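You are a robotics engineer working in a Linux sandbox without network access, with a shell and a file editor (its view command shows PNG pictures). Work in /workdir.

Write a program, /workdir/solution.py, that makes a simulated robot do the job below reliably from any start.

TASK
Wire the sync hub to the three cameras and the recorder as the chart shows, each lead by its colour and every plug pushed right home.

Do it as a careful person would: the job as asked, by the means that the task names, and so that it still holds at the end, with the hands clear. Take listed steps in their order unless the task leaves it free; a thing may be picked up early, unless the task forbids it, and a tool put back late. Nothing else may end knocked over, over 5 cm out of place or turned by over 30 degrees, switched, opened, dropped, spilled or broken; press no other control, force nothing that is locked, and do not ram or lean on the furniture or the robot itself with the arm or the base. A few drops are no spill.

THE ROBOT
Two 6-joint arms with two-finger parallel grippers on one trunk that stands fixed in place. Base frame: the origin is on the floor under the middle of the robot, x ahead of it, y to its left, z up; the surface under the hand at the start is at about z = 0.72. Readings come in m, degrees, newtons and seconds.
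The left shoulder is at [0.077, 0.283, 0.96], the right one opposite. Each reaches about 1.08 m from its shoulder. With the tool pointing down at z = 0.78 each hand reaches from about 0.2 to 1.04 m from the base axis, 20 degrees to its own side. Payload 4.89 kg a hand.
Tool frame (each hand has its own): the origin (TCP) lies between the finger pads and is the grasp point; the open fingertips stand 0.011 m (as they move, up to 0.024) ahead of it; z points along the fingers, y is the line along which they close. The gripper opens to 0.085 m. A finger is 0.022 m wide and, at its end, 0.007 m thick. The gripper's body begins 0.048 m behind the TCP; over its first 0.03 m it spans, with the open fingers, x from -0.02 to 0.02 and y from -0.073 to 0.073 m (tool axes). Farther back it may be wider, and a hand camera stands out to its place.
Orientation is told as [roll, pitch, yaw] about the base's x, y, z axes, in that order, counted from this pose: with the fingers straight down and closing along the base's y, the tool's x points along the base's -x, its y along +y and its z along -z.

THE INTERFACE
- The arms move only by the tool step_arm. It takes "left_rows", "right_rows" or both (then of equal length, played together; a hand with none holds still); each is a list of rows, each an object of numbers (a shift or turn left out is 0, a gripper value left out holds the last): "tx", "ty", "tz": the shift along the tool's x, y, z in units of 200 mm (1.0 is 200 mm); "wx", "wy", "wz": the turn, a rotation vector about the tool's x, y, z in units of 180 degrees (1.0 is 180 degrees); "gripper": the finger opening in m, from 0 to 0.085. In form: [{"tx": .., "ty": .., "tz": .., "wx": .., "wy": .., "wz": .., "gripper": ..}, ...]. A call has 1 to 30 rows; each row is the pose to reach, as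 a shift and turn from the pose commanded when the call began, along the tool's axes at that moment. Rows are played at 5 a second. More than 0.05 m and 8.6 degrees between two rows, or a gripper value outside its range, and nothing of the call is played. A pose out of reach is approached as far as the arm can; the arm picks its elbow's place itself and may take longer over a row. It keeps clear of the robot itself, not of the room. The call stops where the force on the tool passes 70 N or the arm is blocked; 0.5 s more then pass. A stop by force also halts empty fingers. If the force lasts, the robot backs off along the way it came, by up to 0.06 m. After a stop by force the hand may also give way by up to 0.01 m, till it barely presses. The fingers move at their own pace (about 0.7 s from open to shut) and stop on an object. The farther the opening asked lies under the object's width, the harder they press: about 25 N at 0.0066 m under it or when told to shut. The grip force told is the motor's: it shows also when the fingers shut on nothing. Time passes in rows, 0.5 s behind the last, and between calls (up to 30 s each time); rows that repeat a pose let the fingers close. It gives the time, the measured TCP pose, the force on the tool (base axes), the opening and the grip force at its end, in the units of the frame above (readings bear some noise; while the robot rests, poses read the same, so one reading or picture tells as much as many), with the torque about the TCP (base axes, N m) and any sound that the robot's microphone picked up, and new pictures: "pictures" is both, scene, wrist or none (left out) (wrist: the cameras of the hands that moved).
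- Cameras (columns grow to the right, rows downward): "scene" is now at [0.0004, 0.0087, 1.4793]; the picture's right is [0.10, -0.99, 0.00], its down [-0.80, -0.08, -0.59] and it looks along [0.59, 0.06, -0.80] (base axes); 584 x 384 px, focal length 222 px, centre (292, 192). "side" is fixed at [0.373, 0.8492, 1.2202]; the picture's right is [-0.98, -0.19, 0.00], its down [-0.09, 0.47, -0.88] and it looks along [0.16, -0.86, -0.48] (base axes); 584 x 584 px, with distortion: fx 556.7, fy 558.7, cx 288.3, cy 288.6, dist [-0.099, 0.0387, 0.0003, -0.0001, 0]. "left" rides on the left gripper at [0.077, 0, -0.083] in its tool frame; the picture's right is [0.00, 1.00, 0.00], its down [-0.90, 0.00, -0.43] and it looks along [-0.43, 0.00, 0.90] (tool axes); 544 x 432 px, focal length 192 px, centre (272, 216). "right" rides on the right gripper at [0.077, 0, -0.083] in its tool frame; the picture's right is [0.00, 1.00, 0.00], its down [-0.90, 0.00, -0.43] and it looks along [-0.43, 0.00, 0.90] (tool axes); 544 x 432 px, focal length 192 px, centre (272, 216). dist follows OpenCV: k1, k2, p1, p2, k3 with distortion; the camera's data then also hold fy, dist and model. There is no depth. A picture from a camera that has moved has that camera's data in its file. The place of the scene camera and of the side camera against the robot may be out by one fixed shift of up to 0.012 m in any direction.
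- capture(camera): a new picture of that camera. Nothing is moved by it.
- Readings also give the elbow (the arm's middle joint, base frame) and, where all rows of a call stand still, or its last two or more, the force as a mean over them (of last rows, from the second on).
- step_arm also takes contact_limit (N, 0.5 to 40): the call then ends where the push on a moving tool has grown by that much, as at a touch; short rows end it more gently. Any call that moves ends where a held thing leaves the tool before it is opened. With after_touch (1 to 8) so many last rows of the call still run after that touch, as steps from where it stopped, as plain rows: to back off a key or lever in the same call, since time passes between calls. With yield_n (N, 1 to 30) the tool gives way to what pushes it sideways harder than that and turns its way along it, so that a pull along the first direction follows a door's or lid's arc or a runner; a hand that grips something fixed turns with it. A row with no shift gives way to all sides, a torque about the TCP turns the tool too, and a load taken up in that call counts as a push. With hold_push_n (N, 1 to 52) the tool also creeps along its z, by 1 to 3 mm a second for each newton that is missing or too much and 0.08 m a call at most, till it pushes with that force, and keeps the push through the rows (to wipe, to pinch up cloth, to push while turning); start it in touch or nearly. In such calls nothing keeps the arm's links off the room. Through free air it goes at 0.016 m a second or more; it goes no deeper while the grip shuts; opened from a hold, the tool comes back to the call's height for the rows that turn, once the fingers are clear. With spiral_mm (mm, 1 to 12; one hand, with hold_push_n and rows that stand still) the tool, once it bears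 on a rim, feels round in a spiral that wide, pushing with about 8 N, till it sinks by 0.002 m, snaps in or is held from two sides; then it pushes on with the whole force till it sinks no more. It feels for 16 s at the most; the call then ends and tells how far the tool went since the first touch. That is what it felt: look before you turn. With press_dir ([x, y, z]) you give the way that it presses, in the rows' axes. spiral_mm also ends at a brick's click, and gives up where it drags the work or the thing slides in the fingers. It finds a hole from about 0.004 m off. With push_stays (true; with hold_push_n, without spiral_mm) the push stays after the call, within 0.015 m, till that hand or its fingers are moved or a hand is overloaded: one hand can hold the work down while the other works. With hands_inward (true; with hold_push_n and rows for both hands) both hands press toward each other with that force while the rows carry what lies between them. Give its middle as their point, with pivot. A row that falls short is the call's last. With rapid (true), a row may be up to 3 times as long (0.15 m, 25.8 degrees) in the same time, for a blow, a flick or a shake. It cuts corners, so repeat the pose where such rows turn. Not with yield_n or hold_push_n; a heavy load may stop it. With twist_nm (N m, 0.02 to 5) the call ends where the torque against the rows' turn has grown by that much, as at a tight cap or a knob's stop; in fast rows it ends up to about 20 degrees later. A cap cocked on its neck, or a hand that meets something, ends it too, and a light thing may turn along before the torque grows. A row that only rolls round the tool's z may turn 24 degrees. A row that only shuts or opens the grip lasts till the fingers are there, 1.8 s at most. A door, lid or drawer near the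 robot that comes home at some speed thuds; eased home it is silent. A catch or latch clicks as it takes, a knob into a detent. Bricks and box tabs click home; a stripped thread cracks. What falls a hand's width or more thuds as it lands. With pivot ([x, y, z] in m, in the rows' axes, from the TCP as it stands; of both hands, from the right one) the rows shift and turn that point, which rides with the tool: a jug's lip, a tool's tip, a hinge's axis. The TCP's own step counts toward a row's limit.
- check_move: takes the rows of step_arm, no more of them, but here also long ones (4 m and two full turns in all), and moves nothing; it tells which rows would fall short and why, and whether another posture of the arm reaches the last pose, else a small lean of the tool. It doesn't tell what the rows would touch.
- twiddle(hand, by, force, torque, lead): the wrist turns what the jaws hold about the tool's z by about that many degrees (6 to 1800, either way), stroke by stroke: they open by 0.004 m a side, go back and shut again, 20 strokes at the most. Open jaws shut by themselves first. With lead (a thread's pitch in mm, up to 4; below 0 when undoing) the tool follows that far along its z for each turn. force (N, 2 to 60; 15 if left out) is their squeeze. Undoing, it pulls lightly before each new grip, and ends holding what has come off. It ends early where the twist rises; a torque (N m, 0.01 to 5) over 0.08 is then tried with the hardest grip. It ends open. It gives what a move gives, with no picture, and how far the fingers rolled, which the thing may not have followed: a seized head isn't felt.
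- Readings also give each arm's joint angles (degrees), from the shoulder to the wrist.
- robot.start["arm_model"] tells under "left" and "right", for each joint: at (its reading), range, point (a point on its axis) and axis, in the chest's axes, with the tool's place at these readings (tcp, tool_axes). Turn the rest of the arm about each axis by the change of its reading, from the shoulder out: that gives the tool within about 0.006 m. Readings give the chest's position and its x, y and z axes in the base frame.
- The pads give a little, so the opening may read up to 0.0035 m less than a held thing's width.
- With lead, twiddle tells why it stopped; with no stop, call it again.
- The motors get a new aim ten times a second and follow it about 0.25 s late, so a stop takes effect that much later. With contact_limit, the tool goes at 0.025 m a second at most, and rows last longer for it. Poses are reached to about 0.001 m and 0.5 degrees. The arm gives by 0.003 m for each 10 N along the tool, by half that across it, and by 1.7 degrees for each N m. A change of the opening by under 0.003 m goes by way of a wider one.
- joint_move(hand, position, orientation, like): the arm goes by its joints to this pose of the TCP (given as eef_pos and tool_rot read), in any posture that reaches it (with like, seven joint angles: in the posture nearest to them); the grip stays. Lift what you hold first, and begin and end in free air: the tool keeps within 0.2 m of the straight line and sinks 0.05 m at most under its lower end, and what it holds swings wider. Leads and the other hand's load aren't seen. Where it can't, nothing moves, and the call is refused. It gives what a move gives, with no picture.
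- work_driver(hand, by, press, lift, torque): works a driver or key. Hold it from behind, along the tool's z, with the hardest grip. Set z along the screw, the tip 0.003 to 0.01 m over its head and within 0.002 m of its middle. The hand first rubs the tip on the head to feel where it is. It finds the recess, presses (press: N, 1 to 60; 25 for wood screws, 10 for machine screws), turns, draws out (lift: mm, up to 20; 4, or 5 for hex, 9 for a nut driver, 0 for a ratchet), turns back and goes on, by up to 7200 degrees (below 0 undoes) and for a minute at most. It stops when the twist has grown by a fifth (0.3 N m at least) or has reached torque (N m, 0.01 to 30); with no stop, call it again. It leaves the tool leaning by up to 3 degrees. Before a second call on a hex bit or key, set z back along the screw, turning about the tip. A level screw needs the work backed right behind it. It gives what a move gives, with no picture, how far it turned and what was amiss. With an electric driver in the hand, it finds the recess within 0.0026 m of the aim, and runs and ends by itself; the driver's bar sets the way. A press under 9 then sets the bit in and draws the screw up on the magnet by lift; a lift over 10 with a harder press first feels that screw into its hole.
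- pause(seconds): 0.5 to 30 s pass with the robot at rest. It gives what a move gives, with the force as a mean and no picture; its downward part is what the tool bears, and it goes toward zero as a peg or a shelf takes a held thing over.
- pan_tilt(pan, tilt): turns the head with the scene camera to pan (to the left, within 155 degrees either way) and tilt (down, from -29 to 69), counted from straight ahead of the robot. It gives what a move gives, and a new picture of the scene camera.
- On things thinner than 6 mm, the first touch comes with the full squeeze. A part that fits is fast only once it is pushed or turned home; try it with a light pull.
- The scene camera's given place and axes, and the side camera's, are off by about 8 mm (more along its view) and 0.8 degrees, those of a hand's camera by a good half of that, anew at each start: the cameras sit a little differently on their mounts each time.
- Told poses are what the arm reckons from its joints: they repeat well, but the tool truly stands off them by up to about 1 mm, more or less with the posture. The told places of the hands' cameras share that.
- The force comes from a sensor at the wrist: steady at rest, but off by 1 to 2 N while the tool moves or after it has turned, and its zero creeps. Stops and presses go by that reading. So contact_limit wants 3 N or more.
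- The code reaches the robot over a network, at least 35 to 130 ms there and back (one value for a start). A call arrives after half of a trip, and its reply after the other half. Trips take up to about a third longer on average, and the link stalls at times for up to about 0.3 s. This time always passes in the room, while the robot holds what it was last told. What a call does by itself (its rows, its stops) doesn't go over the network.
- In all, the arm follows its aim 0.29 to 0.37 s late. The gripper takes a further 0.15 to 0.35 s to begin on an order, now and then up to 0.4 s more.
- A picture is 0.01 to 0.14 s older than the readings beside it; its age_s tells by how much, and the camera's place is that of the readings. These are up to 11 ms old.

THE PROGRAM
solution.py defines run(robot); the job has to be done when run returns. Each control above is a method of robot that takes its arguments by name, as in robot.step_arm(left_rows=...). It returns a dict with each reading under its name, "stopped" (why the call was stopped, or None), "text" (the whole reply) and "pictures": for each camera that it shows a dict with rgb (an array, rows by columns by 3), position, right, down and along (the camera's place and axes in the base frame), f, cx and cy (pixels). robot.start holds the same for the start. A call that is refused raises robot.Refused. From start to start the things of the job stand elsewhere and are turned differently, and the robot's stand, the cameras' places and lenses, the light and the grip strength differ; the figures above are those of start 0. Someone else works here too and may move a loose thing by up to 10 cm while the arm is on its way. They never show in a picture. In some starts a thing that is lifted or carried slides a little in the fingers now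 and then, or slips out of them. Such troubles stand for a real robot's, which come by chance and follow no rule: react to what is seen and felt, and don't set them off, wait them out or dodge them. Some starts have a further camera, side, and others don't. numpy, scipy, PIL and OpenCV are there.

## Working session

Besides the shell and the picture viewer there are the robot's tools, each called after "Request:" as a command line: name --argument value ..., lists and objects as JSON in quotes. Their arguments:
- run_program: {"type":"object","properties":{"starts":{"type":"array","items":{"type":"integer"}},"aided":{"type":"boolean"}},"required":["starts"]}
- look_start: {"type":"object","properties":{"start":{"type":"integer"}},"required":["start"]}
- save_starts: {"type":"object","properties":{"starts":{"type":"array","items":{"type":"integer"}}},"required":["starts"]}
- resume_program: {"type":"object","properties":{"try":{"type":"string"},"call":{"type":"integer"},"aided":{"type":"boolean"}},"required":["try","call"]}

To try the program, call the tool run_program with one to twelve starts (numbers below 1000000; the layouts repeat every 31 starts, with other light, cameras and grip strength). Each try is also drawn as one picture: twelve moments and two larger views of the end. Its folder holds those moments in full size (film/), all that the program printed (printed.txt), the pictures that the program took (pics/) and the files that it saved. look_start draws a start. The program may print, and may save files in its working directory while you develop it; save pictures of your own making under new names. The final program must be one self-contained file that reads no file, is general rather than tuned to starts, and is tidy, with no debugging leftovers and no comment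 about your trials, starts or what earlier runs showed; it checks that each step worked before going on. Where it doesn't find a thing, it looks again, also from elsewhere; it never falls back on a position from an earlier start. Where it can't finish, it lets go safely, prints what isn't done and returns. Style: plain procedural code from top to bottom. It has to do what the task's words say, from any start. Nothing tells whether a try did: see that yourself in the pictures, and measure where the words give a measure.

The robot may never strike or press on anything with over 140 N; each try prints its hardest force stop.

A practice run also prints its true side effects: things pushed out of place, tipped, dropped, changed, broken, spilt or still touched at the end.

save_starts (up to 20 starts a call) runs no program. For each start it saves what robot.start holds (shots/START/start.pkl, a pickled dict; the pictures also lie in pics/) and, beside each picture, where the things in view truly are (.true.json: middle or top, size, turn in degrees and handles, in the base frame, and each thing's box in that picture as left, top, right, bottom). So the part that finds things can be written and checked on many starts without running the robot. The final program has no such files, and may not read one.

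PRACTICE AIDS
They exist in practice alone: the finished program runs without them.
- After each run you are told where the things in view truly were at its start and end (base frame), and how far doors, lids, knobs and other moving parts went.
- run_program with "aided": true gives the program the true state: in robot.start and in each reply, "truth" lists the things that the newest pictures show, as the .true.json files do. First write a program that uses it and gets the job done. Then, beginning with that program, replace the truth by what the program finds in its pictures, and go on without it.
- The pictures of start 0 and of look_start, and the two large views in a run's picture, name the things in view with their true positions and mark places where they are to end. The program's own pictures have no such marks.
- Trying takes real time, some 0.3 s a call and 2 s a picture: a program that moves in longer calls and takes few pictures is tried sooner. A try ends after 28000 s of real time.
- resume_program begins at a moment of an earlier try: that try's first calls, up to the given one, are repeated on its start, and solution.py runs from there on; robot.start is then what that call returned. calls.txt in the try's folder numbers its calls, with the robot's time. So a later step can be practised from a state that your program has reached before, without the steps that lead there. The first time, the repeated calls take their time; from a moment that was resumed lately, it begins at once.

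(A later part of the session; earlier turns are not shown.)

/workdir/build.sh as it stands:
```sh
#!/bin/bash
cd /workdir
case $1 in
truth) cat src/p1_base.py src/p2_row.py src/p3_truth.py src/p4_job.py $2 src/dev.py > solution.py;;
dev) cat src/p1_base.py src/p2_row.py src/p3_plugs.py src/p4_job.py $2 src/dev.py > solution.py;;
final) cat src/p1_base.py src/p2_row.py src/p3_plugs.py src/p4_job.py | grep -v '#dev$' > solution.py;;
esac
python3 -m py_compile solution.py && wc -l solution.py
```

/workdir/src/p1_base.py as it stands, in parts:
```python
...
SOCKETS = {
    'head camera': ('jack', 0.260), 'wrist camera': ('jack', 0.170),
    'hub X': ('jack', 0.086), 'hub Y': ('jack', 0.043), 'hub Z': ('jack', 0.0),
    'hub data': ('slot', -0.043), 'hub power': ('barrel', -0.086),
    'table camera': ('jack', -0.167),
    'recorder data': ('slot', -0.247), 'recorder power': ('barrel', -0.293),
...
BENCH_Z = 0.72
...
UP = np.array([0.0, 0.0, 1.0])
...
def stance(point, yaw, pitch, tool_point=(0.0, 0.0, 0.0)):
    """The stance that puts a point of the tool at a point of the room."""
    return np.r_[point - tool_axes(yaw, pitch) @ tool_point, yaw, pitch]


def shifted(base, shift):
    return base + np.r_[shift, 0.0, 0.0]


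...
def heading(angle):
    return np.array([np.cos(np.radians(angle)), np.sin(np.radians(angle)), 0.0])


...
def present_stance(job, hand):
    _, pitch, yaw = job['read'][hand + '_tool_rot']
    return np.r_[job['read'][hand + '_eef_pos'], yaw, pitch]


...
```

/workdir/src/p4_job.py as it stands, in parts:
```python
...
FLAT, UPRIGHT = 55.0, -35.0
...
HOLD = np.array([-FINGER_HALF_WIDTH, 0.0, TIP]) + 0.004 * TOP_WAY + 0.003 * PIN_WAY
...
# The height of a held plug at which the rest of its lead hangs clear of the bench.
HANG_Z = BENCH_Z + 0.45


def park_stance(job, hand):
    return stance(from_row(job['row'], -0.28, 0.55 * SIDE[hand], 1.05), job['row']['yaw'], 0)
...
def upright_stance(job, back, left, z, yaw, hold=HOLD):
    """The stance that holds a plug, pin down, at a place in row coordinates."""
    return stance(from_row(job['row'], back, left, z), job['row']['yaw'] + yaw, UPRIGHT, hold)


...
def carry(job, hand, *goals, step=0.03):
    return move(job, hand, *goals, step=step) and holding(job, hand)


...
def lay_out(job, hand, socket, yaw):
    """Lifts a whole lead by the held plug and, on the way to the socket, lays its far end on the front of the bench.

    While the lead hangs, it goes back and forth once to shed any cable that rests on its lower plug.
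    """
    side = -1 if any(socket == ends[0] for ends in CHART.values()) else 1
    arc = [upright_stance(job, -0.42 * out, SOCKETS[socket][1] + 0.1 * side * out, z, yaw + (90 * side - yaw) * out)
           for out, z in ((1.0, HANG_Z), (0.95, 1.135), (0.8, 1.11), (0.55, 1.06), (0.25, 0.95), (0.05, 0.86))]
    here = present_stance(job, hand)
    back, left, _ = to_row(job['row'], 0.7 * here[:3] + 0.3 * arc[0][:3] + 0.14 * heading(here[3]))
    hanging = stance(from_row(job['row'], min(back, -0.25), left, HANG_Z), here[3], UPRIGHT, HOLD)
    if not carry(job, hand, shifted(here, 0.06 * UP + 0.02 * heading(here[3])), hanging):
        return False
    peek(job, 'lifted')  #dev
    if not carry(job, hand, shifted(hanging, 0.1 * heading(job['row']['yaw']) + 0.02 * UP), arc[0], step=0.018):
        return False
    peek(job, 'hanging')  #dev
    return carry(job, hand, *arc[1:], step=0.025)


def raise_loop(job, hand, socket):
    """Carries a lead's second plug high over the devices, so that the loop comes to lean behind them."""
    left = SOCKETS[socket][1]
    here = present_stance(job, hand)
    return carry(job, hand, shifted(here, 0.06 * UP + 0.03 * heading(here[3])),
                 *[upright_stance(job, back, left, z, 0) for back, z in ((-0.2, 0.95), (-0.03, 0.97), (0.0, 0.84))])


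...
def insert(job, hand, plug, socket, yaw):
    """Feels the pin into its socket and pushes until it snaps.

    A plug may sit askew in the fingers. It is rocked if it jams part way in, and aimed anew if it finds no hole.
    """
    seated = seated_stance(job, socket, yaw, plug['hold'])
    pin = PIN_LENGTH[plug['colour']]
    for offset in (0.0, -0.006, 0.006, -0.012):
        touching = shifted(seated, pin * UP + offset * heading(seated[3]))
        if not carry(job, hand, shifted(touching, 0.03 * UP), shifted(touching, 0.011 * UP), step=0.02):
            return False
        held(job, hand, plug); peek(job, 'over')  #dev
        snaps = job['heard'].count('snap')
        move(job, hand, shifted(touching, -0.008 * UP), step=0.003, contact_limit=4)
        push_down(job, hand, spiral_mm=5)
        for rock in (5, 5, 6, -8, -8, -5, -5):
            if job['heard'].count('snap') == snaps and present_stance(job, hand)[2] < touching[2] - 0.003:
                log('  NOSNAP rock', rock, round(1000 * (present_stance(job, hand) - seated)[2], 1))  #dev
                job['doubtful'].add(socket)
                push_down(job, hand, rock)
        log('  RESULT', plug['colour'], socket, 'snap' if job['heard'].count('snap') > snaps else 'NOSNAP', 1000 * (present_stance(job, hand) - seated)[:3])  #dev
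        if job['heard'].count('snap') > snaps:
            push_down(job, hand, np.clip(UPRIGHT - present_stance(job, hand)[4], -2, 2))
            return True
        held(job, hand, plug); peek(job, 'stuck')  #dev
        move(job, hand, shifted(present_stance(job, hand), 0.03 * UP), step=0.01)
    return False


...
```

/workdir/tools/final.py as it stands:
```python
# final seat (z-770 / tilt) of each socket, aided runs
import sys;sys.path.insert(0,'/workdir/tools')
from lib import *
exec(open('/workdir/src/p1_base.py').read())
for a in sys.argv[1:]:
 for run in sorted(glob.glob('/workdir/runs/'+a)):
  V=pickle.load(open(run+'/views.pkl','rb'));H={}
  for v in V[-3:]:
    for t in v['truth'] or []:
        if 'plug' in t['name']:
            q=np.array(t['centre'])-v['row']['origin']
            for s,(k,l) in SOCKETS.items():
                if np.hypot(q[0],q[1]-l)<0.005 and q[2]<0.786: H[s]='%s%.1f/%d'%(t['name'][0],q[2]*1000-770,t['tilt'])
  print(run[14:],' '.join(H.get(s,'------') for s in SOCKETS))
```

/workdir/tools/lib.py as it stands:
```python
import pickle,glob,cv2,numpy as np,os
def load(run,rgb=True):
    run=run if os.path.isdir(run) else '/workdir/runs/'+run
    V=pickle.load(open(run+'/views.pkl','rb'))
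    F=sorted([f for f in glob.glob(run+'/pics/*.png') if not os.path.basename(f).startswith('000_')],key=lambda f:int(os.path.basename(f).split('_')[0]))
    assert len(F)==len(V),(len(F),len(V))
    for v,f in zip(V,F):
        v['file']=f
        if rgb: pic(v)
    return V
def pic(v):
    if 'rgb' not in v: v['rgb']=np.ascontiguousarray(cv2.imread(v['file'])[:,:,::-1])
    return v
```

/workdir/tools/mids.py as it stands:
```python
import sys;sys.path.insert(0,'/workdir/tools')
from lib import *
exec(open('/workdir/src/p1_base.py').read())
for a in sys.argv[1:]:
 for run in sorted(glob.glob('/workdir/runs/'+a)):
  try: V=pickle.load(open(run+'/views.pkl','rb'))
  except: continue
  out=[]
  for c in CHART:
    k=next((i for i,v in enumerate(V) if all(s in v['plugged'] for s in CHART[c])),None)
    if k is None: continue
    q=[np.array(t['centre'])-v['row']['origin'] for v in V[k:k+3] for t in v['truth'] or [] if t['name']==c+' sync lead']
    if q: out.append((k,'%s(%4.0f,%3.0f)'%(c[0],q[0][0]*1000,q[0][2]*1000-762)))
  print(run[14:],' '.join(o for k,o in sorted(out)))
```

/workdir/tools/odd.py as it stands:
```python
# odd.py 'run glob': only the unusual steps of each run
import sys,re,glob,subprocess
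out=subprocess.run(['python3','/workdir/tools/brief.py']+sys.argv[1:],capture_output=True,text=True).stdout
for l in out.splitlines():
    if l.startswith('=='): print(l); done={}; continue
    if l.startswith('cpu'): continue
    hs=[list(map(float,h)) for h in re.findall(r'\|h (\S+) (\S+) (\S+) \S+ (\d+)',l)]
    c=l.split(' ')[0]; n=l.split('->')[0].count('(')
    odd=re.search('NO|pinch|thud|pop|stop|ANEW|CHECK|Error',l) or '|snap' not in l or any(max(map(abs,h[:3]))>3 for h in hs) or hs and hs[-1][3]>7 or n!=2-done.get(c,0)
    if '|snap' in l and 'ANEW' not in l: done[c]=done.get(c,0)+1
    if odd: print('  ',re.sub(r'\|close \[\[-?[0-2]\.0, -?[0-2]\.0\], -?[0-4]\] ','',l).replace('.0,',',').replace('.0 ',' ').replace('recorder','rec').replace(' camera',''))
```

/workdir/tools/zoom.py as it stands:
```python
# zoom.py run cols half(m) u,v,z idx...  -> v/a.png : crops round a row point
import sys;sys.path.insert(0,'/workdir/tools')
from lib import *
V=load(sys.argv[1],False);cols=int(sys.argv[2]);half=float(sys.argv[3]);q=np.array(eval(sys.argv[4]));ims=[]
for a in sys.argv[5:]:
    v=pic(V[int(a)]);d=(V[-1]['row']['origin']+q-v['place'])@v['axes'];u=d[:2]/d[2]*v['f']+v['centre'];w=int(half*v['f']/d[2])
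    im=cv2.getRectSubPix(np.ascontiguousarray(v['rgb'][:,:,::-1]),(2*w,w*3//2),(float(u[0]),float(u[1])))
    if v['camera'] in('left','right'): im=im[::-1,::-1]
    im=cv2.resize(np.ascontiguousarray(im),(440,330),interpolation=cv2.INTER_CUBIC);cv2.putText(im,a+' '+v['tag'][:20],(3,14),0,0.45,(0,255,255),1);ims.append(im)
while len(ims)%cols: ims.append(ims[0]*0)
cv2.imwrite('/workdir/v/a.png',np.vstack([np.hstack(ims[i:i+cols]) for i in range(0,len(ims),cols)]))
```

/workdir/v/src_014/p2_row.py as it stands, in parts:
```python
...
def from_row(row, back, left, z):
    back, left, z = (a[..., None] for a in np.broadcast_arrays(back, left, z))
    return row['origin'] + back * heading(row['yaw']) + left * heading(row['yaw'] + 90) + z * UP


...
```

```bash
cd /workdir; python3 tools/final.py '016_*'; python3 tools/odd.py '016_*' | cut -c1-260; python3 tools/mids.py '016_*'; grep -n "view\|RESULT" runs/016_start65/log.txt | tail -16
```

```text
016_start63 r5.0/0 g5.0/1 y5.0/1 r5.0/0 g5.0/0 w7.0/0 b7.0/1 y5.0/0 w8.0/3 b7.0/0
016_start65 r5.0/0 g5.0/0 y5.0/0 r5.0/0 g5.0/0 w8.0/0 b9.0/8 y5.0/0 w9.0/3 b7.0/1
016_start67 r5.0/1 g5.0/0 y5.0/1 r5.0/0 g5.0/0 w7.0/0 b8.0/3 y5.0/0 w8.0/0 b7.0/1
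016_start68 r5.0/0 g5.0/0 y5.0/0 r5.0/0 g5.0/0 w8.0/0 b7.0/1 y5.0/0 w8.0/1 b8.0/3
016_start69 r5.0/1 g5.0/0 y5.0/0 r5.0/0 g5.0/0 w8.0/0 b8.0/2 y5.0/0 w8.0/0 b8.0/2
016_start71 r5.0/1 g5.0/0 y5.0/1 r5.0/0 g5.0/0 w7.0/0 b8.0/4 y5.0/0 w8.0/0 b7.0/0
016_start72 r5.0/1 g5.0/1 y5.0/1 r5.0/0 g5.0/1 w7.0/0 b7.0/1 y5.0/0 w8.0/1 b7.0/1
016_start73 r5.0/0 g5.0/0 y5.0/0 r5.0/0 g5.0/0 w7.0/0 b7.0/0 y5.0/0 w8.0/0 b7.0/2
016_start74 r5.0/0 g5.0/0 y5.0/1 r5.0/1 g5.0/1 w8.0/0 b7.0/2 y5.0/0 w8.0/1 b7.0/1
016_start75 r5.0/1 g5.0/1 y5.0/1 r5.0/0 g5.0/1 w7.0/0 b7.0/1 y5.0/0 w8.0/0 b8.0/3
016_start76 r5.0/0 g5.0/1 y5.0/1 r5.0/0 g5.0/1 w8.0/3 b7.0/1 y5.0/0 w8.0/1 b7.0/0
016_start79 r5.0/0 g5.0/0 y5.0/0 r5.0/0 g5.0/1 w8.0/0 b7.0/0 y5.0/1 w8.0/1 b7.0/2
== 016_start63
   white [([-.19,.15],93),([-.19,-.33],-89)] -> rec data right 90 Rv11#18 |h 0.2 0.4 0.4 -179 90 |h 2.5 0 -0.2 180 9 |snap [1.2, 0.7, 1.1]
== 016_start65
   white [([-.2,-.16],-91),([-.18,.33],86)] -> rec data right 90 Rv11#18 |h 2.3 -1 0.4 178 90 |h 3 -0.1 -0.1 180 11 |snap [1.7, 2.1, 2.4]
   green [([-.09,.18],97),([-.06,-.31],-83)] -> wrist left -30 Lv29#66 |pinch 0.0299 [-0.16, 0.24]
   black [([-.05,.33],87),([-.1,-.15],-88),([-.1,-.13],-89)] -> rec power right 30 Rv87#219 |pinch 0.0304 [-0.16, -0.15]
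   black [([-.35,-.21],177),([-.19,.51],3)] -> hub power right 0 Lv101#257 |h 1.1 0.2 0.3 146 91 |h 0.6 0.1 -0.4 0 1 |NOSNAP rock 5 2.6 |NOSNAP rock 5 3.7 |NOSNAP rock 6 5.3 |NOSNAP [10, 2.2, 7.1] |h 0.3 -0.2 -0.6 -2 13 |h 1 -0.2 -0.8 0 1 |NOSNAP rock 5 1.4 |N
== 016_start67
== 016_start68
   green [([-.08,.19],88),([-.09,-.31],-90)] -> wrist right -30 Rv29#65 |pinch 0.0299 [-0.19, -0.31]
   black [([-.11,.37],89),([-.1,-.12],-90)] -> rec power right 30 Rv87#219 |pinch 0.0304 [-0.16, -0.12]
== 016_start69
   white [([-.18,.3],85)] -> rec data right 90 Lv11#18 |h 2.7 -0.4 0.5 -5 90 |h 2.1 0.4 0.1 180 1 |snap [0.9, -0.5, 1.5]
   white [([-.36,-.1],169)] -> hub data right -90 Lv21#44 |close None
   white [([-.36,-.1],169)] -> hub data right -90 Lv26#53 |pinch 0.03 [-0.39, -0.12]
   white [([-.36,-.12],126)] -> hub data right -90 Lv30#65 |NOTSEEN
   white [([-.36,-.12],126)] -> hub data right -90 Lv34#71 |NOTSEEN
   white [([-.36,-.12],126)] |ANEW rec data [#82 carry<lay_anew pop] |h 0.3 0.4 0.8 180 0 |snap [-0.2, -0, -0.5]
   green [([-.08,.24],93),([-.05,-.25],-88)] -> wrist right -30 Lv53#121 |pinch 0.03 [-0.18, 0.24]
   green [([-.05,-.23],-86),([-.16,.24],94)] -> wrist right -30 Lv57#133 |h -1.1 -0.3 2.4 2 80 |h -0.6 0.2 2.7 60 10 |NOSNAP rock 5 4.5 |NOSNAP rock 5 3.6 |snap [4, -1.5, 0.7]
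   green [([-.3,.02],-155)] -> hub Z right 0 Lv67#160 |h -0.2 0.7 0.4 -67 90 |h 0.2 0.4 0 -90 1 |snap [-0.5, 0, -1.2] |CHECK wrist True
== 016_start71
== 016_start72
   green [([-.09,-.23],-92),([-.09,.26],93)] -> wrist left -30 Lv29#65 |pinch 0.03 [-0.16, 0.26]
   green [([-.09,-.23],-91),([-.14,.26],93)] -> wrist left -30 Lv33#77 |h 0.1 0.2 1.5 2 83 |h 0.4 0.4 1.5 60 6 |NOSNAP rock 5 3.8 |NOSNAP rock 5 1.9 |snap [2.4, -1.5, 1.8]
   green [([-.31,.05],-162)] -> hub Z left 0 Lv43#104 |h -0.7 -0.2 2.5 -161 83 |h -0.8 0.6 2 -179 7 |NOSNAP rock 5 3.5 |snap [2.6, -1.3, 0.2] |CHECK wrist True |CHECK hub Z True
== 016_start73
   green [([-.06,-.33],-85),([-.07,.16],91)] -> wrist left -30 Lv29#65 |pinch 0.0299 [-0.16, 0.2]
   yellow [([-.17,.27],89),([-.22,-.17],-53)] -> table right 30 Rv69#172 |h 0.3 0.1 0.6 -144 90 |h 0.4 0.1 0.3 119 0 |NOSNAP rock 5 2.6 |snap [1.3, 0.6, 0.2]
   yellow [([-.33,-.07],172)] -> hub X left 0 Lv79#198 |h 0.7 -0.3 0.5 65 90 |h -1.1 0 -0.5 0 1 |snap [-0.3, 0.3, -1.7] |CHECK table True
== 016_start74
== 016_start75
   black [([-.12,-.19],-80),([-.06,.28],97)] -> rec power right 30 Rv83#207 |h 2.4 -0.9 -0.5 -175 90 |h 3 -0.1 0.4 120 13 |snap [2.9, 1.6, 3.1]
== 016_start76
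   white [([-.36,-.1],166)] -> hub data left -90 Lv21#44 |close [[-3, 0.0], 0] |h -1.1 0 2.5 -95 90 |h 4.5 -0.3 -0.7 1 23 |NOSNAP rock 5 5.3 |NOSNAP [6.4, 0.5, 6.3] |h 3.9 -0.3 -0.5 -1 21 |h 5 -0.3 -0.4 0 21 |snap [-1.3, 1.3, 3.4] |CHECK hub data True
== 016_start79
   green [([-.07,.27],84),([-.1,-.22],-86)] -> wrist left -30 Rv29#65 |h 0 0.7 -0.4 -177 90 |h 1.2 -0.2 0.9 60 7 |NOSNAP rock 5 4 |NOSNAP rock 5 4.8 |NOSNAP rock 6 5.1 |NOSNAP rock -8 5.7 |NOSNAP rock -8 3.2 |snap [0.4, -0.3, -2.0]
   green [([-.35,.05],-172)] -> hub Z left 0 Lv39#96 |h 0.5 0.2 0.5 -77 90 |h 0.5 -0.2 0.2 180 0 |snap [-1.5, -1.1, -0.8] |CHECK wrist True
016_start63 w(  45, 32) g(  63, 47) r(  36, 85) y(  69, 78) b(  26, 64)
016_start65 w(  40, 45) g(  65, 48) r(  64, 54) y(  35, 86) b(  16, 76)
016_start67 w(  44, 36) g(  66, 53) r(  33, 87) y(  66, 76) b(  22, 60)
016_start68 w(  50, 48) g(  57, 52) r(  36, 84) y(  68, 79) b(  59, 54)
016_start69 w( -45, 29) g(  52, 20) r(  31, 86) y(  55, 47) b(  63, 52)
016_start71 w(  46, 28) g(  58, 53) r(  36, 84) y(  63, 73) b(  57, 56)
016_start72 w(  44, 33) g(  60, 45) r(  33, 86) y(  67, 59) b(  17, 41)
016_start73 w(  40, 37) g(  64, 48) r(  63, 52) y(  70, 76) b(  55, 45)
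016_start74 w(  44, 28) g(  65, 56) r(  61, 57) y(  67, 74) b(  20, 60)
016_start75 w(  50, 27) g(  66, 54) r(  34, 86) y(  68, 72) b(  65, 54)
016_start76 w(  51, 30) g(  64, 50) r(  41, 76) y(  65, 69) b(  64, 56)
016_start79 w(  45, 35) g(  56, 52) r(  71, 74) y(  66, 62) b(  27, 57)
318:  #257 view 101 side peek<wire_lead
322:  #259 view 102 right plug_in<wire_lead
324:  #261 view 103 right grasp<plug_in
329:  #265 view 104 right held<plug_in
334:  #269 view 105 right held<insert
336:  #270 view 106 side peek<insert
345:  RESULT black hub power NOSNAP [10.0225, 2.2744, 7.1404]
346:  #276 view 107 right held<insert
348:  #277 view 108 side peek<insert
351:  #280 view 109 right held<insert
353:  #281 view 110 side peek<insert
370:  RESULT black hub power snap [-8.9775, 0.1744, -3.6596]
382:  #301 t512 views_from l [659.5, 170.3, 945.3] [-0.1, -44.8, 0.3] F[0.5, 1.0, 0.7] w85.3 r [658.4, -169.7, 946.4] [-0.2, -45.0, -0.1] F[-0.2, 0.0, -0.1] w85.3  
383:  #302 view 111 left views_from
384:  #303 view 112 right views_from
386:  #305 view 113 side peek
```

```bash
cd /workdir && sed -n 333,381p runs/016_start65/log.txt | cut -c1-170 | grep -v "view\|NOSNAP rock"; python3 tools/zoom.py 016_start65 3 0.09 "(0,-0.086,0.79)" 101 105 106 109 112 113
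```

```text
  #268 t447 carry<insert r [746.6, -86.0, 815.1] [0.0, -35.1, -0.2] F[-2.1, -3.8, 3.8] w14.8  
  in hand: pin 0.6 y 0.1 top -0.4 0.0 1
  #271 t449 insert<deliver r [747.3, -86.1, 799.6] [0.0, -35.1, -0.2] F[1.2, 0.1, -1.5] w14.8  STOP row 7 (right hand): the force on the tool changed by as much as was as
  #272 t458 push_down<insert r [745.6, -84.0, 796.2] [-2.6, -37.7, 0.6] F[-0.8, -0.6, 1.7] w15.1  STOP row 5 (right hand): it sank and bears again, or is held from two si
  #273 t460 push_down<insert r [748.6, -83.7, 797.3] [-2.4, -33.6, 0.0] F[-3.7, -3.0, 20.4] w15.1  
  #274 t462 push_down<insert r [752.0, -84.0, 798.9] [-2.5, -28.7, -0.1] F[-5.4, -2.4, 21.8] w14.8  
  #275 t463 push_down<insert r [756.6, -83.7, 800.7] [-2.3, -22.5, -0.4] F[-6.3, -3.2, 22.8] w14.8  
  RESULT black hub power NOSNAP [10.0225, 2.2744, 7.1404]
  in hand: pin 0.3 y -0.2 top -0.6 -2.0 13
  #278 t465 insert<deliver r [757.1, -84.3, 817.5] [0.1, -21.5, -0.2] F[0.6, 0.4, -1.1] w14.8  
  #279 t467 carry<insert r [741.3, -85.8, 815.6] [0.2, -34.8, -0.2] F[0.2, 0.0, -0.2] w14.8  
  in hand: pin 1.0 y -0.2 top -0.8 0.0 1
  #282 t469 insert<deliver r [740.7, -86.5, 803.9] [0.2, -34.9, -0.2] F[0.5, 0.0, 0.5] w14.8  STOP row 7 (right hand): the force on the tool changed by as much as was ask
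  #283 t478 push_down<insert r [743.3, -85.7, 795.0] [-0.8, -39.7, 1.3] F[-0.1, -0.6, 1.2] w14.8  STOP row 5 (right hand): it sank and bears again, or is held from two si
  #284 t480 push_down<insert r [746.0, -85.5, 795.8] [-1.0, -36.0, 1.1] F[-4.0, -1.3, 21.0] w14.8  
  #285 t481 push_down<insert r [749.7, -85.7, 798.0] [-0.5, -30.7, 1.0] F[-5.3, -1.3, 21.5] w14.8  
  #286 t483 push_down<insert r [754.6, -85.2, 800.3] [-0.9, -24.5, 1.0] F[-4.4, -2.0, 22.2] w14.8  
  #287 t485 push_down<insert r [748.5, -85.7, 797.8] [-0.6, -32.4, 1.2] F[-4.1, -1.1, 17.8] w14.8  
  #288 t487 push_down<insert r [743.0, -85.5, 794.2] [-0.7, -40.5, 1.0] F[-2.7, -2.0, 17.1] w14.8  
  #289 t488 push_down<insert r [739.6, -85.7, 791.7] [-0.8, -45.6, 1.1] F[-2.9, -1.2, 17.5] w14.8  
  #290 t490 push_down<insert r [737.6, -85.8, 789.9] [-0.7, -50.3, 1.2] F[-1.7, -1.4, 18.1] w14.8 HEARD snap 
  RESULT black hub power snap [-8.9775, 0.1744, -3.6596]
  #291 t492 push_down<insert r [738.4, -86.0, 790.3] [-0.6, -48.9, 1.0] F[-3.3, -2.0, 21.3] w14.8  
  #292 t493 set_grip<let_go r [738.4, -86.0, 790.4] [-0.5, -48.7, 0.9] F[-0.5, -0.9, 0.2] w27.6  
  #293 t496 let_go<deliver r [599.5, -87.3, 862.4] [-0.5, -47.5, 1.5] F[0.3, -0.4, -0.1] w27.6  
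  #294 t497 grip_seated<check_socket l [487.5, 551.3, 1050.1] [-0.1, 0.0, -0.3] F[-1.5, -1.1, 0.0] w85.3  
  #295 t499 grip_seated<check_socket r [716.7, -85.9, 814.1] [0.0, -34.9, 0.0] F[-0.4, 0.2, -0.4] w27.6  
  #296 t501 grip_seated<check_socket r [746.9, -86.5, 793.2] [0.0, -35.1, 0.0] F[-0.2, 0.4, 0.0] w27.6  
  #297 t503 set_grip<grip_seated r [747.0, -86.4, 793.4] [0.1, -35.1, -0.6] F[0.2, 0.6, 0.4] w15.1  
  CHECK hub power True
  #298 t504 push_down<check_socket r [746.4, -86.0, 792.3] [0.1, -36.1, -0.7] F[-3.4, -1.6, 18.7] w14.8  
  #299 t506 set_grip<let_go r [746.3, -86.0, 792.2] [0.1, -36.1, -0.7] F[0.2, -0.1, 0.2] w27.6  
  #300 t509 let_go<check_socket r [607.7, -86.1, 864.2] [0.1, -35.1, -0.2] F[0.3, 0.5, -0.3] w27.6  
```

View /workdir/v/a.png

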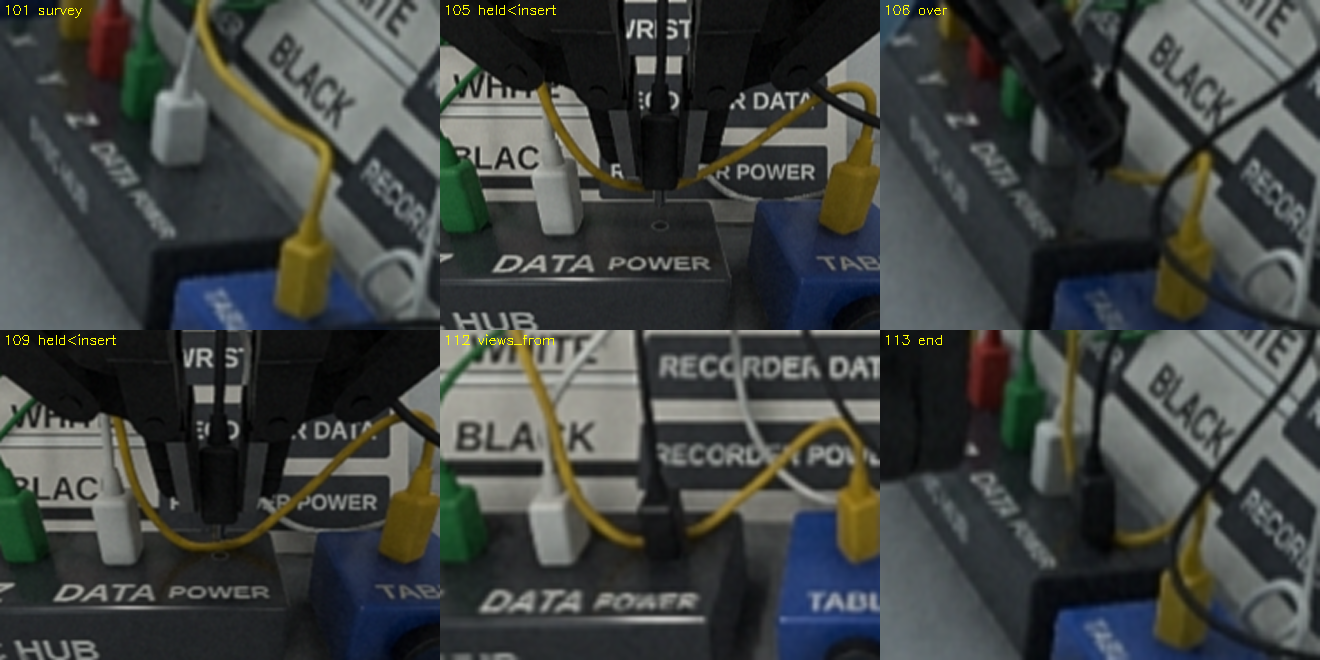

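```bash
cd /workdir && python3 - <<'EOF'
p='src/p4_job.py'
s=open(p).read()
s=s.replace('''HANG_Z = BENCH_Z + 0.45
''','''HANG_Z = BENCH_Z + 0.45
# A plug comes down this far in front of its socket, so that it catches no loop under its face.
RUN_UP = 0.04
''',1)
s=s.replace("(0.25, 0.95), (0.05, 0.86))]","(0.25, 0.95), (0.1, 0.86))]",1)
s=s.replace('''    left = SOCKETS[socket][1]
    here = present_stance(job, hand)
    return carry(job, hand, shifted(here, 0.06 * UP + 0.03 * heading(here[3])),
                 *[upright_stance(job, back, left, z, 0) for back, z in ((-0.2, 0.95), (-0.03, 0.97), (0.0, 0.84))])
''','''    arc = [stance(from_row(job['row'], back, SOCKETS[socket][1], z), job['row']['yaw'], UPRIGHT + lean, HOLD)
           for back, z, lean in ((-0.2, 0.95, 0), (-RUN_UP, 0.97, 20), (-RUN_UP, 0.83, 20))]
    here = present_stance(job, hand)
    return carry(job, hand, shifted(here, 0.06 * UP + 0.03 * heading(here[3])), *arc)
''',1)
s=s.replace('''        if not carry(job, hand, shifted(touching, 0.03 * UP), shifted(touching, 0.011 * UP), step=0.02):
''','''        over = shifted(touching, 0.011 * UP)
        if not carry(job, hand, shifted(over, -RUN_UP * heading(job['row']['yaw'])), over, step=0.012):
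''',1)
s=s.replace('''Carries a lead's second plug high over the devices, so that the loop comes to lean behind them.''','''Carries a lead's second plug high and tipped back, so that the loop comes to lean behind the devices.''',1)
open(p,'w').write(s)
EOF
./build.sh dev
grep -h -A2 "set_grip<grip_seated" runs/012_*/log.txt runs/015_*/log.txt runs/016_*/log.txt | python3 -c "
import sys,re
L=sys.stdin.read().split('\n')
for i,l in enumerate(L):
    if 'CHECK' in l:
        a,b=[[float(x) for x in re.findall(r'-?\d+\.\d+',k)] for k in (L[i-1],L[i+1])]
        print(l.strip()[6:-5],round(a[2]-b[2],1),end='; ')
"
```

```text
941 solution.py
head camera 0.6; wrist camera 0.6; hub X 0.6; hub Y 0.4; hub Z 0.6; hub data 1.4; hub power 1.3; table camera 0.4; recorder data 1.0; recorder power 1.0; head camera 0.4; wrist camera 0.5; hub X 0.9; hub Y 0.4; hub Z 0.6; hub data 0.8; hub power 0.9; table camera 0.9; recorder data 0.7; recorder power 1.4; table camera 0.2; table camera 1.1; hub power 1.1; wrist camera 0.5; wrist camera 0.4; hub Z 0.7; table camera 0.4; hub data 1.2; wrist camera 0.3; 
```

Request:
run_program --starts '[65,81,82,83,84,85,87,88]' --aided true

```text
start 65: the program ran to its end; ended at 481 s after 280 calls; force stops 0; side effects: none; picture: runs/017_start65/film.png
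truly, at the start (base frame, m): red sync lead middle [0.51, 0.037, 0.723]; red plug middle [0.514, 0.286, 0.727], turned -1.0 degrees; red plug middle [0.506, -0.212, 0.727], turned 179.0 degrees; white sync lead middle [0.576, 0.083, 0.723]; white plug middle [0.585, 0.33, 0.727], turned -2.0 degrees; white plug middle [0.569, -0.163, 0.727], turned 178.0 degrees; yellow sync lead middle [0.613, -0.062, 0.723]; yellow plug middle [0.606, 0.186, 0.727], turned 2.0 degrees; yellow plug middle [0.622, -0.311, 0.727], turned -178.0 degrees; black sync lead middle [0.695, 0.089, 0.723]; black plug middle [0.722, 0.331, 0.727], turned -1.0 degrees; black plug middle [0.667, -0.152, 0.727], turned -176.0 degrees; green sync lead middle [0.699, -0.064, 0.724]; green plug middle [0.677, 0.183, 0.728], turned 7.0 degrees; green plug middle [0.709, -0.312, 0.727], turned -176.0 degrees; yellow pattern block middle [0.511, 0.397, 0.732], turned -86.0 degrees
truly, at the end (base frame, m): red sync lead middle [0.834, 0.131, 0.827]; red plug middle [0.767, 0.26, 0.775], turned 59.0 degrees; red plug middle [0.767, 0.043, 0.775], turned -180.0 degrees; white sync lead middle [0.81, -0.118, 0.791]; white plug middle [0.767, -0.043, 0.778], turned 0.0 degrees; white plug middle [0.768, -0.246, 0.778], turned 180.0 degrees; yellow sync lead middle [0.837, -0.033, 0.839]; yellow plug middle [0.767, 0.086, 0.775], turned -2.0 degrees; yellow plug middle [0.767, -0.167, 0.775], turned 120.0 degrees; black sync lead middle [0.789, -0.161, 0.8]; black plug middle [0.767, -0.086, 0.777], turned -1.0 degrees; black plug middle [0.767, -0.293, 0.777], turned 121.0 degrees; green sync lead middle [0.827, 0.063, 0.804]; green plug middle [0.767, 0.17, 0.775], turned 59.0 degrees; green plug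 middle [0.767, 0.0, 0.775], turned 180.0 degrees; white pattern block middle [0.511, 0.525, 0.732], turned -90.0 degrees
All five leads are plugged in.

start 81: the program ran to its end; ended at 427 s after 257 calls; force stops 0; side effects: none; picture: runs/017_start81/film.png
truly, at the start (base frame, m): red sync lead middle [0.487, 0.004, 0.723]; red plug middle [0.476, 0.252, 0.727], turned 2.0 degrees; red plug middle [0.497, -0.245, 0.727], turned -178.0 degrees; white sync lead middle [0.56, 0.089, 0.723]; white plug middle [0.552, 0.336, 0.727], turned 2.0 degrees; white plug middle [0.57, -0.157, 0.727], turned -178.0 degrees; yellow sync lead middle [0.636, -0.096, 0.723]; yellow plug middle [0.668, 0.151, 0.727], turned -6.0 degrees; yellow plug middle [0.603, -0.343, 0.727], turned 172.0 degrees; black sync lead middle [0.653, 0.134, 0.723]; black plug middle [0.684, 0.378, 0.727], turned -8.0 degrees; black plug middle [0.625, -0.112, 0.727], turned 173.0 degrees; green sync lead middle [0.669, -0.003, 0.723]; green plug middle [0.684, 0.244, 0.727], turned 4.0 degrees; green plug middle [0.647, -0.251, 0.727], turned 176.0 degrees; round bubble level middle [0.575, 0.447, 0.729], turned 0.0 degrees
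truly, at the end (base frame, m): red sync lead middle [0.806, 0.173, 0.841]; red plug middle [0.767, 0.31, 0.775], turned 59.0 degrees; red plug middle [0.767, 0.093, 0.775], turned -180.0 degrees; white sync lead middle [0.81, -0.07, 0.794]; white plug middle [0.767, 0.007, 0.778], turned 1.0 degrees; white plug middle [0.767, -0.197, 0.778], turned -179.0 degrees; yellow sync lead middle [0.834, 0.018, 0.837]; yellow plug middle [0.767, 0.136, 0.775], turned 2.0 degrees; yellow plug middle [0.767, -0.117, 0.775], turned 120.0 degrees; black sync lead middle [0.788, -0.112, 0.799]; black plug middle [0.766, -0.036, 0.777], turned -2.0 degrees; black plug middle [0.767, -0.243, 0.777], turned 120.0 degrees; green sync lead middle [0.816, 0.111, 0.784]; green plug middle [0.767, 0.05, 0.775], turned -179.0 degrees; green plug middle [0.767, 0.22, 0.775], turned 59.0 degrees; white pattern block middle [0.511, 0.575, 0.732], turned -90.0 degrees
All five leads are plugged in.

start 82: the program ran to its end; ended at 452 s after 267 calls; force stops 0; side effects: none; picture: runs/017_start82/film.png
truly, at the start (base frame, m): red sync lead middle [0.476, 0.038, 0.723]; red plug middle [0.497, 0.286, 0.727], turned -5.0 degrees; red plug middle [0.456, -0.21, 0.727], turned 175.0 degrees; white sync lead middle [0.549, 0.091, 0.723]; white plug middle [0.535, 0.337, 0.727], turned 3.0 degrees; white plug middle [0.564, -0.155, 0.727], turned -177.0 degrees; yellow sync lead middle [0.602, 0.03, 0.723]; yellow plug middle [0.591, 0.279, 0.727], turned 3.0 degrees; yellow plug middle [0.615, -0.219, 0.727], turned -177.0 degrees; black sync lead middle [0.655, 0.212, 0.723]; black plug middle [0.69, 0.456, 0.727], turned -8.0 degrees; black plug middle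 [0.62, -0.032, 0.727], turned 172.0 degrees; green sync lead middle [0.718, -0.004, 0.723]; green plug middle [0.709, 0.245, 0.727], turned 2.0 degrees; green plug middle [0.726, -0.252, 0.727], turned -178.0 degrees; round bubble level middle [0.575, 0.497, 0.729], turned 0.0 degrees
truly, at the end (base frame, m): red sync lead middle [0.806, 0.224, 0.841]; red plug middle [0.767, 0.36, 0.775], turned 60.0 degrees; red plug middle [0.767, 0.143, 0.775], turned -180.0 degrees; white sync lead middle [0.811, -0.022, 0.787]; white plug middle [0.767, 0.057, 0.777], turned 1.0 degrees; white plug middle [0.767, -0.147, 0.777], turned -178.0 degrees; yellow sync lead middle [0.836, 0.067, 0.836]; yellow plug middle [0.767, 0.186, 0.775], turned 1.0 degrees; yellow plug middle [0.767, -0.067, 0.775], turned 118.0 degrees; black sync lead middle [0.788, -0.062, 0.799]; black plug middle [0.767, 0.014, 0.777], turned -1.0 degrees; black plug middle [0.767, -0.193, 0.777], turned 121.0 degrees; green sync lead middle [0.827, 0.163, 0.802]; green plug middle [0.767, 0.27, 0.775], turned 60.0 degrees; green plug middle [0.767, 0.1, 0.775], turned -179.0 degrees; white pattern block middle [0.511, 0.625, 0.732], turned -90.0 degrees
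All five leads are plugged in.

start 83: the program ran to its end; ended at 439 s after 268 calls; force stops 0; side effects: none; picture: runs/017_start83/film.png
truly, at the start (base frame, m): red sync lead middle [0.468, 0.018, 0.723]; red plug middle [0.454, 0.267, 0.727], turned 3.0 degrees; red plug middle [0.482, -0.23, 0.727], turned -177.0 degrees; white sync lead middle [0.588, 0.049, 0.723]; white plug middle [0.613, 0.294, 0.727], turned -5.0 degrees; white plug middle [0.567, -0.196, 0.727], turned 175.0 degrees; yellow sync lead middle [0.61, -0.048, 0.723]; yellow plug middle [0.617, 0.201, 0.727], turned -1.0 degrees; yellow plug middle [0.611, -0.298, 0.727], turned -179.0 degrees; black sync lead middle [0.65, 0.099, 0.723]; black plug middle [0.679, 0.344, 0.727], turned -7.0 degrees; black plug middle [0.621, -0.146, 0.727], turned 173.0 degrees; green sync lead middle [0.714, 0.102, 0.723]; green plug middle [0.724, 0.352, 0.727], turned -4.0 degrees; green plug middle [0.711, -0.146, 0.727], turned 179.0 degrees; round bubble level middle [0.575, 0.397, 0.729], turned 0.0 degrees
truly, at the end (base frame, m): red sync lead middle [0.835, 0.127, 0.831]; red plug middle [0.767, 0.26, 0.775], turned 59.0 degrees; red plug middle [0.767, 0.043, 0.775], turned 180.0 degrees; white sync lead middle [0.808, -0.12, 0.788]; white plug middle [0.767, -0.043, 0.778], turned 1.0 degrees; white plug middle [0.767, -0.247, 0.778], turned -178.0 degrees; yellow sync lead middle [0.834, -0.031, 0.837]; yellow plug middle [0.767, 0.086, 0.775], turned 0.0 degrees; yellow plug middle [0.767, -0.167, 0.775], turned 121.0 degrees; black sync lead middle [0.794, -0.154, 0.819]; black plug middle [0.767, -0.086, 0.777], turned 0.0 degrees; black plug middle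 [0.767, -0.293, 0.777], turned 121.0 degrees; green sync lead middle [0.826, 0.06, 0.807]; green plug middle [0.767, 0.17, 0.775], turned 60.0 degrees; green plug middle [0.767, 0.0, 0.775], turned -180.0 degrees; white pattern block middle [0.511, 0.525, 0.732], turned -90.0 degrees
All five leads are plugged in.

start 84: the program ran to its end; ended at 751 s after 425 calls; force stops 0; side effects: none; picture: runs/017_start84/film.png
truly, at the start (base frame, m): red sync lead middle [0.483, 0.062, 0.723]; red plug middle [0.484, 0.311, 0.727], turned 0.0 degrees; red plug middle [0.482, -0.187, 0.727], turned 180.0 degrees; white sync lead middle [0.537, -0.003, 0.723]; white plug middle [0.534, 0.244, 0.727], turned 1.0 degrees; white plug middle [0.541, -0.249, 0.727], turned -179.0 degrees; yellow sync lead middle [0.602, 0.028, 0.723]; yellow plug middle [0.611, 0.277, 0.727], turned -2.0 degrees; yellow plug middle [0.594, -0.221, 0.727], turned 178.0 degrees; black sync lead middle [0.696, 0.065, 0.724]; black plug middle [0.685, 0.308, 0.727], turned 10.0 degrees; black plug middle [0.662, -0.177, 0.728], turned 159.0 degrees; green sync lead middle [0.684, -0.086, 0.724]; green plug middle [0.639, 0.148, 0.727], turned 28.0 degrees; green plug middle [0.682, -0.331, 0.727], turned -179.0 degrees; brass thumb nut middle [0.638, 0.461, 0.728], turned 0.0 degrees
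truly, at the end (base frame, m): red sync lead middle [0.808, 0.12, 0.814]; red plug middle [0.767, 0.26, 0.775], turned 58.0 degrees; red plug middle [0.767, 0.043, 0.775], turned -180.0 degrees; white sync lead middle [0.808, -0.121, 0.788]; white plug middle [0.767, -0.043, 0.778], turned 1.0 degrees; white plug middle [0.767, -0.247, 0.778], turned -179.0 degrees; yellow sync lead middle [0.835, -0.033, 0.84]; yellow plug middle [0.767, 0.086, 0.775], turned -1.0 degrees; yellow plug middle [0.767, -0.167, 0.775], turned 121.0 degrees; black sync lead middle [0.789, -0.15, 0.826]; black plug middle [0.766, -0.086, 0.778], turned -89.0 degrees; black plug middle [0.767, -0.293, 0.777], turned -58.0 degrees; green sync lead middle [0.726, 0.073, 0.774]; green plug middle [0.767, 0.17, 0.775], turned 59.0 degrees; green plug middle [0.767, 0.0, 0.775], turned -91.0 degrees; white pattern block middle [0.511, 0.525, 0.732], turned -90.0 degrees
All five leads are plugged in.

start 85: the program ran to its end; ended at 475 s after 272 calls; force stops 0; side effects: none; picture: runs/017_start85/film.png
truly, at the start (base frame, m): red sync lead middle [0.588, -0.263, 0.723]; red plug middle [0.601, -0.015, 0.727], turned -3.0 degrees; red plug middle [0.574, -0.512, 0.727], turned 177.0 degrees; white sync lead middle [0.696, -0.156, 0.723]; white plug middle [0.719, 0.087, 0.727], turned -8.0 degrees; white plug middle [0.667, -0.397, 0.728], turned 176.0 degrees; yellow sync lead middle [0.673, -0.288, 0.724]; yellow plug middle [0.713, -0.047, 0.728], turned -19.0 degrees; yellow plug middle [0.642, -0.533, 0.727], turned 174.0 degrees; black sync lead middle [0.766, -0.118, 0.723]; black plug middle [0.781, 0.127, 0.727], turned -7.0 degrees; black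 plug middle [0.751, -0.364, 0.727], turned 176.0 degrees; green sync lead middle [0.773, -0.239, 0.723]; green plug middle [0.802, 0.009, 0.727], turned -14.0 degrees; green plug middle [0.76, -0.487, 0.727], turned 177.0 degrees; yellow pattern block middle [0.611, 0.197, 0.732], turned -86.0 degrees
truly, at the end (base frame, m): red sync lead middle [0.907, -0.077, 0.839]; red plug middle [0.867, 0.06, 0.775], turned 59.0 degrees; red plug middle [0.867, -0.157, 0.775], turned 180.0 degrees; white sync lead middle [0.913, -0.32, 0.782]; white plug middle [0.867, -0.447, 0.778], turned -179.0 degrees; white plug middle [0.867, -0.243, 0.778], turned 1.0 degrees; yellow sync lead middle [0.929, -0.229, 0.827]; yellow plug middle [0.867, -0.114, 0.775], turned 1.0 degrees; yellow plug middle [0.867, -0.367, 0.775], turned 120.0 degrees; black sync lead middle [0.886, -0.358, 0.805]; black plug middle [0.867, -0.286, 0.777], turned -1.0 degrees; black plug middle [0.867, -0.493, 0.778], turned 121.0 degrees; green sync lead middle [0.919, -0.138, 0.794]; green plug middle [0.867, -0.2, 0.775], turned 180.0 degrees; green plug middle [0.867, -0.03, 0.775], turned 59.0 degrees; white pattern block middle [0.611, 0.325, 0.732], turned -90.0 degrees
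All five leads are plugged in.

start 87: the program ran to its end; ended at 453 s after 256 calls; force stops 0; side effects: none; picture: runs/017_start87/film.png
truly, at the start (base frame, m): red sync lead middle [0.473, 0.028, 0.723]; red plug middle [0.501, 0.275, 0.727], turned -6.0 degrees; red plug middle [0.446, -0.22, 0.727], turned 174.0 degrees; white sync lead middle [0.567, -0.026, 0.723]; white plug middle [0.544, 0.219, 0.727], turned 6.0 degrees; white plug middle [0.592, -0.271, 0.727], turned -174.0 degrees; yellow sync lead middle [0.65, 0.122, 0.724]; yellow plug middle [0.703, 0.363, 0.727], turned -11.0 degrees; yellow plug middle [0.593, -0.119, 0.727], turned 170.0 degrees; black sync lead middle [0.626, 0.053, 0.723]; black plug middle [0.625, 0.299, 0.727], turned 1.0 degrees; black plug middle [0.631, -0.194, 0.727], turned 178.0 degrees; green sync lead middle [0.676, 0.022, 0.724]; green plug middle [0.645, 0.267, 0.727], turned 11.0 degrees; green plug middle [0.659, -0.225, 0.727], turned 172.0 degrees; round bubble level middle [0.575, 0.447, 0.729], turned 0.0 degrees
truly, at the end (base frame, m): red sync lead middle [0.807, 0.173, 0.84]; red plug middle [0.767, 0.31, 0.775], turned 61.0 degrees; red plug middle [0.767, 0.093, 0.775], turned -179.0 degrees; white sync lead middle [0.81, -0.075, 0.787]; white plug middle [0.767, 0.007, 0.778], turned 1.0 degrees; white plug middle [0.767, -0.197, 0.778], turned 179.0 degrees; yellow sync lead middle [0.832, 0.017, 0.828]; yellow plug middle [0.767, 0.136, 0.775], turned 1.0 degrees; yellow plug middle [0.767, -0.117, 0.775], turned 121.0 degrees; black sync lead middle [0.787, -0.111, 0.802]; black plug middle [0.766, -0.036, 0.777], turned -1.0 degrees; black plug middle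 [0.767, -0.243, 0.777], turned 120.0 degrees; green sync lead middle [0.822, 0.107, 0.801]; green plug middle [0.767, 0.05, 0.775], turned -180.0 degrees; green plug middle [0.767, 0.22, 0.775], turned 60.0 degrees; white pattern block middle [0.511, 0.575, 0.732], turned -90.0 degrees
All five leads are plugged in.

start 88: the program ran to its end; ended at 461 s after 267 calls; force stops 0; side effects: none; picture: runs/017_start88/film.png
truly, at the start (base frame, m): red sync lead middle [0.497, 0.083, 0.724]; red plug middle [0.48, 0.331, 0.727], turned 4.0 degrees; red plug middle [0.496, -0.166, 0.727], turned -178.0 degrees; white sync lead middle [0.507, 0.005, 0.723]; white plug middle [0.453, 0.243, 0.727], turned 7.0 degrees; white plug middle [0.562, -0.233, 0.727], turned -168.0 degrees; yellow sync lead middle [0.6, -0.128, 0.723]; yellow plug middle [0.607, 0.121, 0.727], turned -1.0 degrees; yellow plug middle [0.595, -0.377, 0.727], turned 179.0 degrees; black sync lead middle [0.651, 0.067, 0.723]; black plug middle [0.659, 0.314, 0.727], turned -2.0 degrees; black plug middle [0.643, -0.179, 0.727], turned 178.0 degrees; green sync lead middle [0.694, -0.035, 0.723]; green plug middle [0.667, 0.213, 0.727], turned 6.0 degrees; green plug middle [0.719, -0.283, 0.727], turned -174.0 degrees; round bubble level middle [0.575, 0.397, 0.729], turned 0.0 degrees
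truly, at the end (base frame, m): red sync lead middle [0.834, 0.128, 0.831]; red plug middle [0.767, 0.26, 0.775], turned 59.0 degrees; red plug middle [0.767, 0.043, 0.775], turned -180.0 degrees; white sync lead middle [0.811, -0.123, 0.788]; white plug middle [0.767, -0.043, 0.778], turned 0.0 degrees; white plug middle [0.767, -0.247, 0.778], turned 180.0 degrees; yellow sync lead middle [0.836, -0.033, 0.838]; yellow plug middle [0.767, 0.086, 0.775], turned 0.0 degrees; yellow plug middle [0.767, -0.167, 0.775], turned 120.0 degrees; black sync lead middle [0.788, -0.163, 0.799]; black plug middle [0.767, -0.086, 0.777], turned 0.0 degrees; black plug middle [0.767, -0.293, 0.777], turned 121.0 degrees; green sync lead middle [0.827, 0.061, 0.806]; green plug middle [0.767, 0.17, 0.775], turned 57.0 degrees; green plug middle [0.767, 0.0, 0.775], turned 178.0 degrees; white pattern block middle [0.511, 0.525, 0.732], turned -90.0 degrees
All five leads are plugged in.
```

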